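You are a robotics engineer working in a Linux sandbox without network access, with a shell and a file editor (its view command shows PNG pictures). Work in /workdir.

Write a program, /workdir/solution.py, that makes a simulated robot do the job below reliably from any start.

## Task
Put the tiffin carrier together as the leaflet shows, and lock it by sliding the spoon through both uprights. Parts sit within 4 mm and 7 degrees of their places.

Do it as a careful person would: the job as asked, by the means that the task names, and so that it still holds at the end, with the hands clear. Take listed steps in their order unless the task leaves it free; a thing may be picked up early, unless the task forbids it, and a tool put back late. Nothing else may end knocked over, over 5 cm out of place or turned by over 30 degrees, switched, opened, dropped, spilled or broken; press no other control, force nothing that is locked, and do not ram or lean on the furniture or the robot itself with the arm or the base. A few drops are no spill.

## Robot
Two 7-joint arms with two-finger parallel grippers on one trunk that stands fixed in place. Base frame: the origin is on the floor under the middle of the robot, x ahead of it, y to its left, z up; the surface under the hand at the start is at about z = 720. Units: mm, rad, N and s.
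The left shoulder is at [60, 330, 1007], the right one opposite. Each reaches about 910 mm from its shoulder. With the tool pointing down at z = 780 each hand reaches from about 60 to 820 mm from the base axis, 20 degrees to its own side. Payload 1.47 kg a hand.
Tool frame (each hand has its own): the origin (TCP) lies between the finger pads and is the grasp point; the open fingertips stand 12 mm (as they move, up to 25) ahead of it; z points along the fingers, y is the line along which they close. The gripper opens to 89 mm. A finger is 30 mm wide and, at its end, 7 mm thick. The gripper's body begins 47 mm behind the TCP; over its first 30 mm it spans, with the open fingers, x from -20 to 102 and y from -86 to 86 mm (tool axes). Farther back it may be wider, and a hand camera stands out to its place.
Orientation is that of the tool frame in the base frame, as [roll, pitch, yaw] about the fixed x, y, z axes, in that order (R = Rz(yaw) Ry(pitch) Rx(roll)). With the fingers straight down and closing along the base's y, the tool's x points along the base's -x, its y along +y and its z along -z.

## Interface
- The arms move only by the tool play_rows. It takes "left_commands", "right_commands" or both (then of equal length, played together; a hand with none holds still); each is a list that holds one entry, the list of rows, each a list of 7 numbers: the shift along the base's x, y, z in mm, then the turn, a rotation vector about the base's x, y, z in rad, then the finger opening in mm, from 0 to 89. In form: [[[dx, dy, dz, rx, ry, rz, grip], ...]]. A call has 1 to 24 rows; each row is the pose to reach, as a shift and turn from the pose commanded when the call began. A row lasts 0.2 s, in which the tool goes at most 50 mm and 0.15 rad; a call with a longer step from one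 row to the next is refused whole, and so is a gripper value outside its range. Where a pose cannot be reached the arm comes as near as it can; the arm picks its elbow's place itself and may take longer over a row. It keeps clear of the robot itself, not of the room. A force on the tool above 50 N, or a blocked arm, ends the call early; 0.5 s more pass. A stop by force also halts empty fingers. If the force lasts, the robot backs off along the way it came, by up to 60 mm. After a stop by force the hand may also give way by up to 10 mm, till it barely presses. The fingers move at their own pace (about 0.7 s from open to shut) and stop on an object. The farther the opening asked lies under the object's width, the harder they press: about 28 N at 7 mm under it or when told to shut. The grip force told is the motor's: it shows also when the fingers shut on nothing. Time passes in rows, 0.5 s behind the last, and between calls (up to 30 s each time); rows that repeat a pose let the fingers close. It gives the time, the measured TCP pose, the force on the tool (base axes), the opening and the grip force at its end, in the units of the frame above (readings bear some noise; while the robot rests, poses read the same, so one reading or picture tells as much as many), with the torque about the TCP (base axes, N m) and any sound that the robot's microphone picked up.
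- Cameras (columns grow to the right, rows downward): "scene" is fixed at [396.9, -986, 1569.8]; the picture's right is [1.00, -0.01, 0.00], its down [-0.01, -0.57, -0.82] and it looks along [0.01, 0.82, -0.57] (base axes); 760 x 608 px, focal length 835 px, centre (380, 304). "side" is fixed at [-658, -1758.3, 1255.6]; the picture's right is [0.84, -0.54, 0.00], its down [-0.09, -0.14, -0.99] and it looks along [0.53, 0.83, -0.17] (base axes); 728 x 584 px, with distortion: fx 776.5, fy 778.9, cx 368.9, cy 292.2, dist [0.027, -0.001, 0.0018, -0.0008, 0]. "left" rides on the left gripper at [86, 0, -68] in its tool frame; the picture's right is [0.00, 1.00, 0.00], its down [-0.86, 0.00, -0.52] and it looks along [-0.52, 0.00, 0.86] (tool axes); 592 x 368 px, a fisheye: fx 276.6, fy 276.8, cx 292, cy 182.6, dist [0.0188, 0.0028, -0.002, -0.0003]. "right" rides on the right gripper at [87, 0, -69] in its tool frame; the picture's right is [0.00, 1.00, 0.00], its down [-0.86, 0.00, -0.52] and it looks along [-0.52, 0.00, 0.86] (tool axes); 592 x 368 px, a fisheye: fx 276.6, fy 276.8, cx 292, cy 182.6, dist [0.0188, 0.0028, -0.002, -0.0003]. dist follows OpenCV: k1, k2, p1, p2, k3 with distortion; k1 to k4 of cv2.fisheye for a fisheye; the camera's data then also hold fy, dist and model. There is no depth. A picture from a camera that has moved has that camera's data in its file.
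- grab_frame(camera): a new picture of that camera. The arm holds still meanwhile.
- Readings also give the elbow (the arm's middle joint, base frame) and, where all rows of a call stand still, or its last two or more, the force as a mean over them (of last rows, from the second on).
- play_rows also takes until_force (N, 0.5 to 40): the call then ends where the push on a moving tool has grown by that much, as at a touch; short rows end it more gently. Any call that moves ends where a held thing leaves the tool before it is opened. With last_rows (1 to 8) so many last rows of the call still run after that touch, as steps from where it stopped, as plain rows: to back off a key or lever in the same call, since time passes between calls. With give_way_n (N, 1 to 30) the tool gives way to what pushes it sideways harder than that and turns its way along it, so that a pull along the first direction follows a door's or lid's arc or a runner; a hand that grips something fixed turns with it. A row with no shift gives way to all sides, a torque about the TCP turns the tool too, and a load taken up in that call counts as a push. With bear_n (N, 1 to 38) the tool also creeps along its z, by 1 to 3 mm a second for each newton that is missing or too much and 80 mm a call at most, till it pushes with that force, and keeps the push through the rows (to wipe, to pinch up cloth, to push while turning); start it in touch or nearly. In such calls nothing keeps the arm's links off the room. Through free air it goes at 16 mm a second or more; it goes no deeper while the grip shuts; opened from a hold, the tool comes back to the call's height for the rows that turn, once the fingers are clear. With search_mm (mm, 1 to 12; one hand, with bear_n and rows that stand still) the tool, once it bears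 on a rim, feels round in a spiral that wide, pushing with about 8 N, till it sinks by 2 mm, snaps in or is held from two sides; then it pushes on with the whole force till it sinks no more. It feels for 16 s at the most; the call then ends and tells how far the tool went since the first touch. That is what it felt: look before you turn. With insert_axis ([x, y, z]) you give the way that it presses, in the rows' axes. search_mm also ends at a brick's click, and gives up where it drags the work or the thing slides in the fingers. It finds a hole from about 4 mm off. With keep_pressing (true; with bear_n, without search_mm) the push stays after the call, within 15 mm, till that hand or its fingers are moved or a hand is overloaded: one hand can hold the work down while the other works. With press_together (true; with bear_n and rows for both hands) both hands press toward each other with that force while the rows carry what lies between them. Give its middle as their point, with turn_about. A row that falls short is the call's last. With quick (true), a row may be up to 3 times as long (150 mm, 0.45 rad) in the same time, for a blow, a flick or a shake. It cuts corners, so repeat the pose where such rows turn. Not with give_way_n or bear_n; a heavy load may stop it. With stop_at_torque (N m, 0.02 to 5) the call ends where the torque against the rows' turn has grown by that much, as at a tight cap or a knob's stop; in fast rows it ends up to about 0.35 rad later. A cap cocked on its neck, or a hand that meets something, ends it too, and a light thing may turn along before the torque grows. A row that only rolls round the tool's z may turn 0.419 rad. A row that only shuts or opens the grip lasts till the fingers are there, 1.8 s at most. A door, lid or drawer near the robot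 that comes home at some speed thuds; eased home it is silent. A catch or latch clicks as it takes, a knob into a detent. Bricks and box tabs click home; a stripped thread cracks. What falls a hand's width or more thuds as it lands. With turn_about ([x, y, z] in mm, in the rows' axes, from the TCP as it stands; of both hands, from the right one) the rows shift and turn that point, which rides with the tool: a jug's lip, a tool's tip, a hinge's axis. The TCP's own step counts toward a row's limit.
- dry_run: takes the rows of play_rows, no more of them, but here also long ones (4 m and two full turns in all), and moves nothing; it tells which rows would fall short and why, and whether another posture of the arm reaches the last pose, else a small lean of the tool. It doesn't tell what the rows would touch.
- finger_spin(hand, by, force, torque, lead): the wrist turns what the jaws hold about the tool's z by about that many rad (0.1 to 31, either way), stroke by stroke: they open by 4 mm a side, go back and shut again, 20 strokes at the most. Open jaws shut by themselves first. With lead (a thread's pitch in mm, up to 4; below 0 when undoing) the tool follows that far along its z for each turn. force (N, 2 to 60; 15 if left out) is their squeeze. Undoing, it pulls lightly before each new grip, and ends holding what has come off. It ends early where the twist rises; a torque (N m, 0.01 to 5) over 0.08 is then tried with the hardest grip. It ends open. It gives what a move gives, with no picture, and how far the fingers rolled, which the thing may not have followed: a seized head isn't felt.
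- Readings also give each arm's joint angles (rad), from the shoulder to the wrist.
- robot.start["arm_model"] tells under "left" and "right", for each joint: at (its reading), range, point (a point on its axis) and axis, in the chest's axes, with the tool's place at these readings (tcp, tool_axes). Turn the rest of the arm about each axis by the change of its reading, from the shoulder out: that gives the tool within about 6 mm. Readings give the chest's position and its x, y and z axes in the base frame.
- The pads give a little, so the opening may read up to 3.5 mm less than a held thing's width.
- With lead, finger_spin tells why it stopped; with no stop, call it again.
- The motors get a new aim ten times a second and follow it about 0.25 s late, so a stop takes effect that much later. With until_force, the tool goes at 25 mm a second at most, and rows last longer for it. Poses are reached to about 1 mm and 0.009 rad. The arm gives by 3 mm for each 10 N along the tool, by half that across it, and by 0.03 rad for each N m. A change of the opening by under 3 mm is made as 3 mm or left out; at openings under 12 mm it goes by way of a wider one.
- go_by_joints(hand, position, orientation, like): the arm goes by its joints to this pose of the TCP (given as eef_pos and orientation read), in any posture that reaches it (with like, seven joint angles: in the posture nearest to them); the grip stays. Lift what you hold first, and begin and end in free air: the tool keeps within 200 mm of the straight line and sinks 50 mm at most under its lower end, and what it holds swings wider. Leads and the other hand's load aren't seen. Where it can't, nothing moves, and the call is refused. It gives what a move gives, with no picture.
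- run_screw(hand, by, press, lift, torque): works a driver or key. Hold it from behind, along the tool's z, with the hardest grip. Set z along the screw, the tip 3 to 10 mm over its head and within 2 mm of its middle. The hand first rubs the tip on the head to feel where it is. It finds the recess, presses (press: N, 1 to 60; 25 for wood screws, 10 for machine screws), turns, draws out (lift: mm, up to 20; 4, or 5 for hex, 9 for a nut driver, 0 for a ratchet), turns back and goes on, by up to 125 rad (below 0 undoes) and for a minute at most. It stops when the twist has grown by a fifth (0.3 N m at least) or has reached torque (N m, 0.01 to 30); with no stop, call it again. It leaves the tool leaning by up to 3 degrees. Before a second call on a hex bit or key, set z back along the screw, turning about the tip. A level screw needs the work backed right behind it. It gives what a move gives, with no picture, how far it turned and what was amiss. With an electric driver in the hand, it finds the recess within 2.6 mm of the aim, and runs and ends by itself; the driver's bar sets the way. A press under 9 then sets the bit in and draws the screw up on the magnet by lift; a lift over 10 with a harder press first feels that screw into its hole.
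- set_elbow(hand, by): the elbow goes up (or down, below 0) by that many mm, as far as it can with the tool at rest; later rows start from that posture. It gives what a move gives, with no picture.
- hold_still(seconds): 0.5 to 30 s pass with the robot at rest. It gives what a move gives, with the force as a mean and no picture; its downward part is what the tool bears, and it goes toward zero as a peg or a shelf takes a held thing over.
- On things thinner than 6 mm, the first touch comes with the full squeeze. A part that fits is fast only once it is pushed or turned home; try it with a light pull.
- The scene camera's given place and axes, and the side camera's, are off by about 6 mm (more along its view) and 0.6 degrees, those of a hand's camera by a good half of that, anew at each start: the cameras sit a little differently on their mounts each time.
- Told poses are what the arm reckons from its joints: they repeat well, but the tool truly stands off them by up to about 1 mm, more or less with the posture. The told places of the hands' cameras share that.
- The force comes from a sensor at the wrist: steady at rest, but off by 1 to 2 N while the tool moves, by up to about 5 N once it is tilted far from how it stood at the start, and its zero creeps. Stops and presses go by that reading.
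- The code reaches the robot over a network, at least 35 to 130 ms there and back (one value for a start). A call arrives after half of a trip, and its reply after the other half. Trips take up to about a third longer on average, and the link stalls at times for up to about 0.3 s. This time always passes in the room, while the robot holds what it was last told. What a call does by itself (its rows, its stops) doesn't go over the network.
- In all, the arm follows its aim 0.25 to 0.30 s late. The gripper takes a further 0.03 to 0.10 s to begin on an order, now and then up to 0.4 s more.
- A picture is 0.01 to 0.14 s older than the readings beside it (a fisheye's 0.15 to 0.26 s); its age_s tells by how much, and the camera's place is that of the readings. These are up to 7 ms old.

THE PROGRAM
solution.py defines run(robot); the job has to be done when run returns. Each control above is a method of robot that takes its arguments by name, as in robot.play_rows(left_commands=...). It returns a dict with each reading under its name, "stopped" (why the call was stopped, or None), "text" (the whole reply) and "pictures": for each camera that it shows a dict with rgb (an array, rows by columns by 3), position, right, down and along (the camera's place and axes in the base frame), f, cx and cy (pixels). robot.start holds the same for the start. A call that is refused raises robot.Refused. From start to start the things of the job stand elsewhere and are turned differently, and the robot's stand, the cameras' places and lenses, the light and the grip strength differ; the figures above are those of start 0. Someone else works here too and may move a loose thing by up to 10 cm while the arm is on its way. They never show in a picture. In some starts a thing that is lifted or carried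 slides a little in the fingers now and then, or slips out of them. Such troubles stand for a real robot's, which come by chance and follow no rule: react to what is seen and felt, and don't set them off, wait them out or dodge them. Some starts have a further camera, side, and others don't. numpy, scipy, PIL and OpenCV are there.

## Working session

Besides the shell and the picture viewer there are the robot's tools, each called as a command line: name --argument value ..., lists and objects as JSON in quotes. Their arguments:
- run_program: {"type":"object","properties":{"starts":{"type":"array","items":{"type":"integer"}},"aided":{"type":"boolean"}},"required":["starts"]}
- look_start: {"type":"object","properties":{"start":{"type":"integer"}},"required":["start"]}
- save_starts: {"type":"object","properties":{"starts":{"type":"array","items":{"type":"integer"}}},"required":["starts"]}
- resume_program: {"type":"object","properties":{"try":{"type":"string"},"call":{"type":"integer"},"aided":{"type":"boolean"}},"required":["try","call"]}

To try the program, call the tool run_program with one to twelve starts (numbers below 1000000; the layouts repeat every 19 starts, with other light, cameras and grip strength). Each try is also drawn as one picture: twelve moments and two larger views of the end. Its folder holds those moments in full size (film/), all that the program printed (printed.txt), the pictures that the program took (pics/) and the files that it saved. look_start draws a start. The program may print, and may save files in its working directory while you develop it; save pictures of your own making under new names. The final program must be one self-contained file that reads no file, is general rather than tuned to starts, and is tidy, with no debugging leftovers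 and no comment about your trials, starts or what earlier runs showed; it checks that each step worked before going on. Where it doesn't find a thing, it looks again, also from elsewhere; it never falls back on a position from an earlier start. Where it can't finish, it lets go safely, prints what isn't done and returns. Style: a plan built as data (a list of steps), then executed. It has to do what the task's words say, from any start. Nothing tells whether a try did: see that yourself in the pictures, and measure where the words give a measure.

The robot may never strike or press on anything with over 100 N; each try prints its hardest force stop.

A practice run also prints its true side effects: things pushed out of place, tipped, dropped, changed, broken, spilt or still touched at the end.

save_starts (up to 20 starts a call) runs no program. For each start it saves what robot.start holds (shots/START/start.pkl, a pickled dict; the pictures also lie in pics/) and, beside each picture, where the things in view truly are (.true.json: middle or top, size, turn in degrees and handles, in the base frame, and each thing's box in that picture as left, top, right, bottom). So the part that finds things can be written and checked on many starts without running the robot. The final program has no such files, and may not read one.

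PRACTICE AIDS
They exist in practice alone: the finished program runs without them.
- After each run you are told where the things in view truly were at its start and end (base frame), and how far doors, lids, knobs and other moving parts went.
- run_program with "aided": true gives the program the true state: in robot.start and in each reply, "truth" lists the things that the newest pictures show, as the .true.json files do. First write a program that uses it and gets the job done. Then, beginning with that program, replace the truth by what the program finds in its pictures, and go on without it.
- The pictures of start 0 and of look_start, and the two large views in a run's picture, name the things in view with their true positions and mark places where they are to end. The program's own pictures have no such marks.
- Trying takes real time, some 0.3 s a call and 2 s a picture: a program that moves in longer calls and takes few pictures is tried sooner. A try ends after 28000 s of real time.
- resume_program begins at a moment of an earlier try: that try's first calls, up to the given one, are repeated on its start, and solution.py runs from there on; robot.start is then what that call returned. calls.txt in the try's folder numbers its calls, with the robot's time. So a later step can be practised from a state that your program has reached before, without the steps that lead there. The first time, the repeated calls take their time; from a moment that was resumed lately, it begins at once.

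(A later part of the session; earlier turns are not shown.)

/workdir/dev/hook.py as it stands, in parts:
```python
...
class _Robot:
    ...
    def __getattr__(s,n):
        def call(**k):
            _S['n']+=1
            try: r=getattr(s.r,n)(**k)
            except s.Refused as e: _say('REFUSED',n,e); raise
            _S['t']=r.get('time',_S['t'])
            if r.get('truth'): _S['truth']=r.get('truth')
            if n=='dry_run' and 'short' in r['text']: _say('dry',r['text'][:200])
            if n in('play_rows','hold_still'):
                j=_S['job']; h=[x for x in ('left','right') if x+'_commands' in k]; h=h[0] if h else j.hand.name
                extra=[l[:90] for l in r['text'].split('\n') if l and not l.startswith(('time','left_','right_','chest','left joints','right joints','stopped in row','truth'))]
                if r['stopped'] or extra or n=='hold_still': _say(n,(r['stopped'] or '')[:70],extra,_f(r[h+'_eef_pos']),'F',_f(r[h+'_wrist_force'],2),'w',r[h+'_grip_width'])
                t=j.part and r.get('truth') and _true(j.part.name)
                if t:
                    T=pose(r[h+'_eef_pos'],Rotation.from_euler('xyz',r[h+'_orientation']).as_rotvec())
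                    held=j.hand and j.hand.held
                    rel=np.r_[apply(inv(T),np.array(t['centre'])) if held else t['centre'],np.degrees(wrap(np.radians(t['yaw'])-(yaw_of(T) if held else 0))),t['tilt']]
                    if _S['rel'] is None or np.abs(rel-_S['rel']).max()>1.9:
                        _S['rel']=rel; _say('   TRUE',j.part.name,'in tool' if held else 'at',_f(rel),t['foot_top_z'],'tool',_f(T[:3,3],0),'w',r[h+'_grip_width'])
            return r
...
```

```bash
cd /workdir; sed -i "s/'left joints','right joints'/'left joints','head pan','right joints'/" dev/hook.py; awk '/STEP spoon/{f=1} f' runs/013_start6/log.txt | grep -v "align\| check \|hold_still\|spot carrier" | cut -c1-260 | head -75; for s in 1 2 3 4; do grep "DROP spoon\|TRUE spoon at\|=== side\|=== grasp spoon\|handed\|put down" runs/013_start$s/log.txt | cut -c1-150 | tail -12; done
```

```text
83 307s ######## STEP spoon
84 307s === grasp spoon left [77.3 0.0 6.0] [-0.15 -0.00 -0.99] [0.99 -0.00 -0.15] twin 0
85 313s    TRUE spoon at [730.0 251.0 744.0 -90.0 0.0] [741.0, 747.0] tool [708 178 1000] w 46.5
88 322s spot spoon [25] True 1:0.82[0.83 0.77]124 1:0.34[0.44 0.25]116 0:0.82[0.83 0.77]124 last 0.82[0.83 0.77]124 [730.1 250.9 745.6] -90.1 err [0.1 -0.1 0.0] yaw -0.1 tilt 0.0/0
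91 327s spot spoon [26] True  last 0.81[0.79 0.78]88 [729.9 251.1 745.6] -90.1 err [-0.1 0.1 0.0] yaw -0.1 tilt 0.0/0
94 331s    TRUE spoon in tool [-76.3 -0.1 19.6 0.3 0.0] [765.0, 771.0] tool [730 174 776] w 26.4
95 331s hold [27] spoon kept 0.81[0.81 0.76]75 slid 0.82[0.81 0.77]75 NEW [-75.6 0.3 16.8] [0.3 -8.1 0.3] w 26.4 err [-0.4 0.0 0.0] yaw -0.0 tilt 0.3/0
98 339s    TRUE spoon in tool [-75.9 0.3 19.2 -0.5 7.0] [905.0, 929.0] tool [642 -60 931] w 26.4
98 339s !!!! DROP spoon [642.0 -60.0 931.2]
99 341s play_rows  ['heard: thud'] [642.4 -60.0 932.0] F [-0.50 0.20 0.00] w 60.0
99 341s    TRUE spoon at [709.0 -65.0 722.0 178.0 1.0] [717.0, 726.0] tool [642 -60 932] w 60.0
99 341s PRINT Setback: dropped on purpose.
109 355s spot spoon [28, 29, 30, 31] True 1:0.41[0.45 0.36]478 1:0.69[0.66 0.69]460 5:0.70[0.68 0.71]456 0:0.24[0.36 0.17]481 last 0.24[0.36 0.17]481 [708.6 -65.3 722.5] 178.5 err [-0.4 -0.3 -1.1] yaw 0.5 tilt 0.0/1
114 374s spot spoon [32, 33] True 1:0.56[0.64 0.48]206 1:0.58[0.53 0.61]205 5:0.76[0.76 0.72]194 0:0.57[0.54 0.57]205 last 0.57[0.54 0.57]205 [711.6 -66.1 728.4] 178.2 err [2.6 -1.1 4.8] yaw 0.2 tilt 1.2/1
114 374s home spoon False [-341.55 192.52 0.72] TRULY [321.4 -96.8 3.6] yaw 41 tilt 1
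115 374s === grasp spoon right [-10.0 -0.0 25.0] [0.00 0.00 -1.00] [-1.00 0.00 0.00] twin 0
119 388s spot spoon [34] True 1:0.48[0.42 0.51]164 1:0.65[0.66 0.61]179 0:0.64[0.62 0.63]183 last 0.64[0.62 0.63]183 [706.9 -64.6 722.5] 178.1 err [-2.1 0.4 -1.1] yaw 0.1 tilt 0.0/1
122 393s spot spoon [35] True  last 0.60[0.59 0.56]187 [706.4 -65.4 722.5] 178.1 err [-2.6 -0.4 -1.1] yaw 0.1 tilt 0.0/1
124 397s play_rows stopped in row 9 (right hand): the force on the tool changed by as muc [] [716.3 -65.2 745.1] F [-0.50 0.50 0.10] w 24.0
126 400s    TRUE spoon in tool [-6.4 -0.4 23.8 179.8 1.0] [742.0, 751.0] tool [716 -66 770] w 8.1
127 400s hold [36] spoon kept 0.68[0.60 0.65]124 slid 0.73[0.68 0.66]141 NEW [-9.1 0.1 23.8] [-2.3 0.5 -180.0] w 8.1 err [-2.7 -0.4 -1.5] yaw 0.2 tilt 1.7/1
130 404s    TRUE spoon in tool [-7.2 -0.3 24.5 -178.9 44.0] [1077.0, 1102.0] tool [408 -168 1107] w 8.1
131 409s    TRUE spoon in tool [-53.7 0.0 109.8 0.1 44.0] [1077.0, 1102.0] tool [348 -73 1168] w 88.8
131 409s === meet ('right', '[408 -168 1107]', 'z', '[0.03 0.70 -0.71]', 'x', '[1.00 -0.02 0.02]') ('left', '[348 -73 1168]', 'z', '[0.00 -0.70 -0.71]', 'x', '[-1.00 0.00 -0.00]')
133 409s hold [37, 38] spoon kept 0.72[0.61 0.84]245 slid 0.76[0.67 0.86]241 NEW [-7.4 0.0 23.3] [2.6 -0.6 179.9] w 8.1 err [-0.3 0.1 -0.5] yaw -0.0 tilt 44.8/44
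134 415s    TRUE spoon in tool [717.0 21.6 -24.3 -99.9 44.0] [1077.0, 1102.0] tool [300 560 1060] w 88.8
134 415s === side ['0.78[0.79 0.72]101', '0.20[0.63 0.08]101'] err [-0.3 0.1 0.5] yaw -0.0 tilt 44.8/44
134 415s === put down False [706.4 -65.4 722.5]
134 415s === meet ('right', '[408 -168 1107]', 'z', '[0.03 0.70 -0.71]', 'x', '[1.00 -0.02 0.02]') ('left', '[300 560 1060]', 'z', '[-0.00 -0.01 -1.00]', 'x', '[0.17 -0.99 0.01]')
134 415s === handed over right err [-0.3 0.1 0.5] yaw -0.0 tilt 44.8/44
135 420s    TRUE spoon in tool [-6.2 -0.6 23.4 -179.4 18.0] [1014.0, 1029.0] tool [427 12 1044] w 8.1
136 424s    TRUE spoon in tool [-5.2 0.2 23.9 179.9 1.0] [972.0, 980.0] tool [440 140 1000] w 8.1
140 444s play_rows stopped in row 22 (right hand): the force on the tool changed by as mu [] [440.2 139.8 745.6] F [-0.10 0.50 0.70] w 8.1
140 444s let go [9.9 125.2 2.3] TRULY [-10.8 -126.3 3.6] yaw 43 tilt 1
141 445s    TRUE spoon at [446.0 140.0 721.0 0.0 1.0] [716.0, 726.0] tool [440 140 746] w 24.0
142 447s === put down True [447.4 140.0 746.7]
153 468s spot spoon [39, 40, 41, 42] True 1:0.34[0.39 0.29]487 1:0.66[0.75 0.57]478 5:0.65[0.77 0.55]480 0:0.33[0.36 0.29]490 last 0.33[0.36 0.29]490 [447.6 140.0 722.5] 0.2 err [1.6 0.0 -0.1] yaw 0.2 tilt 0.0/1
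158 495s spot spoon [43, 44] True 1:0.51[0.58 0.43]242 1:0.74[0.85 0.64]229 5:0.81[0.85 0.75]227 0:0.75[0.85 0.66]229 last 0.75[0.85 0.66]229 [445.8 139.8 724.2] 0.0 err [-0.2 -0.2 1.6] yaw 0.0 tilt 1.9/1
158 495s home spoon False [-26.72 213.94 0.77] TRULY [-10.8 -126.3 2.6] yaw 43 tilt 1
159 495s === grasp spoon left [-30.0 -0.0 25.0] [0.00 0.00 -1.00] [-1.00 0.00 0.00] twin 0
164 516s spot spoon [45] True 1:0.38[0.33 0.41]191 1:0.74[0.71 0.73]170 0:0.78[0.76 0.75]173 last 0.78[0.76 0.75]173 [445.5 139.7 724.2] 0.0 err [-0.4 -0.3 1.6] yaw 0.0 tilt 0.8/1
167 521s spot spoon [46] True  last 0.77[0.75 0.75]175 [445.9 139.4 724.3] 0.1 err [-0.1 -0.6 1.7] yaw 0.1 tilt 0.9/1
169 524s play_rows stopped in row 9 (left hand): the force on the tool changed by as much [] [415.4 139.6 745.6] F [-0.10 -0.40 -0.10] w 24.0
171 527s    TRUE spoon in tool [-30.1 0.6 24.2 179.8 1.0] [742.0, 752.0] tool [416 140 771] w 8.1
172 527s hold [47] spoon kept 0.75[0.68 0.72]114 slid 0.75[0.67 0.72]114 NEW [-30.1 -0.1 21.9] [0.5 -0.6 179.9] w 8.1 err [0.0 0.3 0.7] yaw 0.1 tilt 1.1/1
175 532s    TRUE spoon in tool [-29.5 -0.2 24.7 -179.8 45.0] [1076.0, 1100.0] tool [370 -134 1106] w 8.1
176 537s    TRUE spoon in tool [-51.6 2.0 110.9 0.0 45.0] [1076.0, 1100.0] tool [451 -228 1168] w 88.8
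176 537s === meet ('left', '[370 -134 1106]', 'z', '[-0.00 -0.70 -0.71]', 'x', '[-1.00 0.00 0.00]') ('right', '[451 -228 1168]', 'z', '[0.00 0.71 -0.71]', 'x', '[1.00 -0.00 0.00]')
178 537s hold [48, 49] spoon kept 0.73[0.75 0.68]215 slid 0.73[0.75 0.68]215 NEW [-29.9 -0.1 22.0] [1.1 -0.0 179.9] w 8.1 err [-0.6 -0.2 0.7] yaw 0.2 tilt 44.6/45
179 542s    TRUE spoon in tool [379.6 37.6 -26.3 -80.4 45.0] [1076.0, 1100.0] tool [300 -520 1060] w 88.8
179 542s === side ['0.66[0.73 0.56]105', '0.42[0.56 0.29]103'] err [-0.6 0.8 0.7] yaw 0.2 tilt 44.6/45
180 547s    TRUE spoon in tool [-29.3 -0.1 24.2 -179.4 26.0] [1035.0, 1052.0] tool [501 -40 1066] w 8.1
181 552s    TRUE spoon in tool [-29.1 0.3 25.0 -180.0 7.0] [994.0, 1003.0] tool [635 59 1023] w 8.1
182 554s    TRUE spoon in tool [-30.1 0.6 24.4 180.0 0.0] [982.0, 988.0] tool [680 90 1010] w 8.1
183 555s play_rows  ['left hand out of reach, approached as far as the arm can: row 2 (row 2: the arm is stretch'] [678.2 91.3 1008.6] F [-0.40 -0.40 -0.10] w 8.1
183 555s    TRUE spoon in tool [-29.2 -0.1 24.7 179.8 3.0] [980.0, 988.0] tool [678 91 1009] w 8.1
183 555s PRINT Setback: the left arm did not get there (out of reach).
185 556s hold [50] spoon kept 0.81[0.78 0.72]113 slid 0.81[0.78 0.72]114  [-29.9 -0.1 22.0] [1.1 -0.0 179.9] w 8.1 err [-0.4 -0.7 1.8] yaw 0.1 tilt 2.8/3
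187 563s    TRUE spoon in tool [-29.8 -0.1 25.1 -179.9 1.0] [972.0, 979.0] tool [489 63 1000] w 8.1
189 564s hold [51] spoon kept 0.57[0.79 0.33]113 slid 0.57[0.80 0.34]113  [-29.9 -0.1 22.0] [1.1 -0.0 179.9] w 8.1 err [0.0 0.2 0.4] yaw -0.2 tilt 0.3/1
190 568s play_rows stopped in row 12 (left hand): the held thing left the tool; the comma ['heard: thud'] [659.2 334.3 999.0] F [-0.30 0.30 -0.20] w 0.0
190 568s    TRUE spoon in tool [-24.1 -19.7 231.8 167.1 105.0] [716.0, 819.0] tool [659 334 999] w 0.0
190 568s PRINT Setback: the spoon has left the fingers.
191 569s    TRUE spoon at [707.0 386.0 723.0 91.0 180.0] [720.0, 726.0] tool [659 334 999] w 24.0
201 583s spot spoon [52, 53, 54, 55] True 1:0.37[0.48 0.29]419 1:0.70[0.65 0.73]428 3:0.19[0.20 0.11]87 5:0.77[0.70 0.82]424 0:0.10[0.06 0.00]390 last 0.10[0.06 0.00]390 [707.0 387.3 720.1] 91.2 err [-0.0 1.3 -4.5] yaw 0.2 tilt 2.1/180
205 603s spot spoon [56, 57] True 1:0.34[0.37 0.29]245 1:0.67[0.56 0.78]231 5:0.69[0.58 0.82]227 0:0.66[0.53 0.83]232 last 0.66[0.53 0.83]232 [706.6 387.2 720.8] 91.6 err [-0.4 1.2 -3.8] yaw 0.6 tilt 1.5/180
205 603s home spoon False [-29.57 291.20 0.80] TRULY [12.3 231.6 4.6] yaw -46 tilt 180
206 603s === grasp spoon left [-30.0 -0.0 25.0] [0.00 0.00 -1.00] [-1.00 0.00 0.00] twin 0
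211 623s spot spoon [58] True 1:0.42[0.58 0.30]184 1:0.56[0.45 0.68]177 0:0.75[0.67 0.81]172 last 0.75[0.67 0.81]172 [706.5 387.7 720.3] 91.0 err [-0.5 1.7 -4.3] yaw 0.0 tilt 1.1/180
214 628s spot spoon [59] True  last 0.79[0.78 0.77]176 [707.1 387.8 720.3] 91.1 err [0.1 1.8 -4.3] yaw 0.1 tilt 0.5/180
216 631s play_rows stopped in row 6 (left hand): the force on the tool changed by as much [] [708.0 358.5 747.0] F [-0.60 -0.80 0.60] w 24.0
217 632s    TRUE spoon at [709.0 386.0 723.0 90.0 180.0] [720.0, 726.0] tool [708 358 747] w 0.0
217 632s PRINT Setback: the left fingers have not closed on the spoon.
218 633s    TRUE spoon at [711.0 387.0 723.0 89.0 180.0] [720.0, 726.0] tool [708 358 747] w 24.0
228 648s spot spoon [60, 61, 62, 63] True 1:0.28[0.40 0.21]446 1:0.72[0.68 0.77]432 5:0.76[0.68 0.83]441 0:0.76[0.68 0.84]431 last 0.76[0.68 0.84]431 [711.0 386.7 721.1] 89.2 err [0.0 -0.3 -3.5] yaw 0.2 tilt 1.4/180
101 311s    TRUE spoon at [630.0 251.0 744.0 -90.0 0.0] [741.0, 747.0] tool [630 174 1000] w 46.0
114 337s !!!! DROP spoon [435.1 -144.7 936.3]
115 338s    TRUE spoon at [381.0 -194.0 722.0 46.0 1.0] [717.0, 726.0] tool [435 -146 937] w 60.1
132 379s === grasp spoon right [-30.0 -0.0 25.0] [0.00 0.00 -1.00] [-1.00 0.00 0.00] twin 0
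156 434s === side ['0.61[0.59 0.57]103', '0.12[0.49 0.03]107'] err [1.7 -0.1 0.6] yaw -0.8 tilt 44.2/43
159 446s !!!! DROP spoon [397.4 -238.2 996.2]
160 447s    TRUE spoon at [391.0 -199.0 722.0 140.0 1.0] [717.0, 726.0] tool [397 -238 996] w 60.5
175 476s === grasp spoon right [-30.0 -0.0 25.0] [0.00 0.00 -1.00] [-1.00 0.00 0.00] twin 0
194 518s === side ['0.74[0.70 0.73]113', '0.11[0.56 0.02]114'] err [-1.5 0.5 -0.3] yaw 0.8 tilt 45.5/45
394 845s === put down False [388.5 -196.7 722.5]
411 872s === handed over left err [-0.2 0.4 0.9] yaw 0.0 tilt 4.3/4
457 937s    TRUE spoon at [722.0 -44.0 892.0 136.0 0.0] [889.0, 895.0] tool [661 15 907] w 46.4
150 369s === side ['0.77[0.76 0.71]99', '0.29[0.59 0.15]99'] err [-0.9 0.2 0.7] yaw 0.2 tilt 44.0/45
153 379s !!!! DROP spoon [454.2 -179.9 971.0]
154 381s    TRUE spoon at [447.0 -174.0 722.0 -4.0 1.0] [717.0, 726.0] tool [454 -180 971] w 60.1
170 416s === grasp spoon right [-30.0 -0.0 25.0] [0.00 0.00 -1.00] [-1.00 0.00 0.00] twin 0
191 466s === side ['0.73[0.68 0.73]98', '0.15[0.50 0.05]98'] err [-0.0 -0.1 -0.2] yaw 0.5 tilt 44.5/45
411 840s    TRUE spoon at [295.0 -509.0 1033.0 -96.0 1.0] [1029.0, 1038.0] tool [298 -486 1058] w 7.9
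412 840s    TRUE spoon at [296.0 -543.0 1036.0 -100.0 1.0] [1031.0, 1041.0] tool [300 -520 1060] w 7.9
430 893s    TRUE spoon at [296.0 -544.0 1035.0 -100.0 1.0] [1031.0, 1039.0] tool [300 -521 1059] w 7.9
448 944s === put down False [454.3 -175.2 722.5]
451 953s    TRUE spoon at [477.0 -31.0 725.0 -172.0 168.0] [718.0, 732.0] tool [460 -80 949] w 24.1
452 955s    TRUE spoon at [477.0 -31.0 723.0 -172.0 180.0] [720.0, 726.0] tool [460 -80 984] w 24.1
452 955s === put down True [442.6 -62.5 749.0]
150 421s !!!! DROP spoon [431.9 -67.9 920.8]
151 423s    TRUE spoon at [376.0 -94.0 723.0 55.0 180.0] [720.0, 726.0] tool [432 -68 920] w 59.9
168 460s === grasp spoon right [-30.0 -0.0 25.0] [0.00 0.00 -1.00] [-1.00 0.00 0.00] twin 0
189 510s === side ['0.57[0.57 0.52]113', '0.75[0.72 0.73]113'] err [-1.2 0.1 0.4] yaw -0.8 tilt 134.0/135
189 510s === put down False [376.2 -93.4 721.7]
204 538s === handed over left err [-1.0 -0.1 -0.0] yaw -0.3 tilt 90.8/91
209 550s !!!! DROP spoon [685.0 261.7 947.7]
210 552s    TRUE spoon at [617.0 259.0 722.0 -1.0 1.0] [717.0, 726.0] tool [685 262 948] w 59.9
225 582s === grasp spoon left [-30.0 0.0 25.0] [0.00 -0.00 -1.00] [1.00 0.00 0.00] twin 0
244 622s === side ['0.67[0.69 0.60]103', '0.29[0.62 0.15]102'] err [0.1 0.7 1.0] yaw -0.2 tilt 40.8/46
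743 1504s    TRUE spoon at [528.0 352.0 744.0 -90.0 0.0] [741.0, 747.0] tool [528 381 769] w 24.1
744 1507s === put down True [528.5 349.7 745.6]
98 333s !!!! DROP spoon [552.9 -160.2 924.6]
99 334s    TRUE spoon at [484.0 -159.0 722.0 2.0 1.0] [717.0, 726.0] tool [553 -160 925] w 60.0
115 373s === grasp spoon left [-30.0 -0.0 25.0] [0.00 0.00 -1.00] [-1.00 0.00 0.00] twin 0
136 412s === side ['0.66[0.64 0.62]104', '0.17[0.56 0.06]106'] err [0.7 -0.8 -0.1] yaw 0.1 tilt 44.8/45
139 422s !!!! DROP spoon [496.8 -177.5 907.4]
140 423s    TRUE spoon at [497.0 -179.0 722.0 133.0 1.0] [717.0, 726.0] tool [497 -178 907] w 60.0
156 464s === grasp spoon right [-30.0 -0.0 25.0] [0.00 0.00 -1.00] [-1.00 0.00 0.00] twin 0
176 513s === side ['0.77[0.75 0.73]102', '0.28[0.56 0.15]102'] err [-1.2 -0.2 1.0] yaw 0.0 tilt 45.2/45
375 854s    TRUE spoon at [530.0 154.0 744.0 -90.0 0.0] [741.0, 747.0] tool [531 183 769] w 24.1
376 856s === put down True [530.1 151.0 745.6]
382 862s === grasp spoon right [77.3 0.0 6.0] [-0.15 -0.00 -0.99] [0.99 -0.00 -0.15] twin 0
437 957s    TRUE spoon at [437.0 276.0 892.0 -98.0 0.0] [889.0, 895.0] tool [427 199 904] w 46.1
```

```bash
cd /workdir; python dev/rv.py 013_start4 -1 9 10 11 12 16 17 && cp /tmp/a.png /tmp/b.png; python dev/rv.py 013_start1 2 22 23 24 29
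```

```text
(no output)
```

```bash
cd /workdir; wc -l src/*.py dev/*.py
```

```text
   405 src/a_geometry.py
   259 src/b_vision.py
   164 src/c_parts.py
   179 src/d_hand.py
   600 src/e_job.py
    88 dev/ba.py
    63 dev/base.py
    21 dev/cam.py
    13 dev/crop.py
    44 dev/drop.py
     5 dev/ed.py
   114 dev/hook.py
    12 dev/mont.py
    32 dev/off.py
    46 dev/phys.py
     9 dev/resume.py
    23 dev/rv.py
    19 dev/t_cal.py
    25 dev/t_fall.py
    26 dev/t_handle.py
    42 dev/t_handle2.py
    27 dev/t_hold.py
    21 dev/t_meet.py
    26 dev/t_peaks.py
    23 dev/t_plan.py
    21 dev/t_search.py
    32 dev/t_two.py
    28 dev/t_watch.py
   121 dev/vis.py
  2488 total
```

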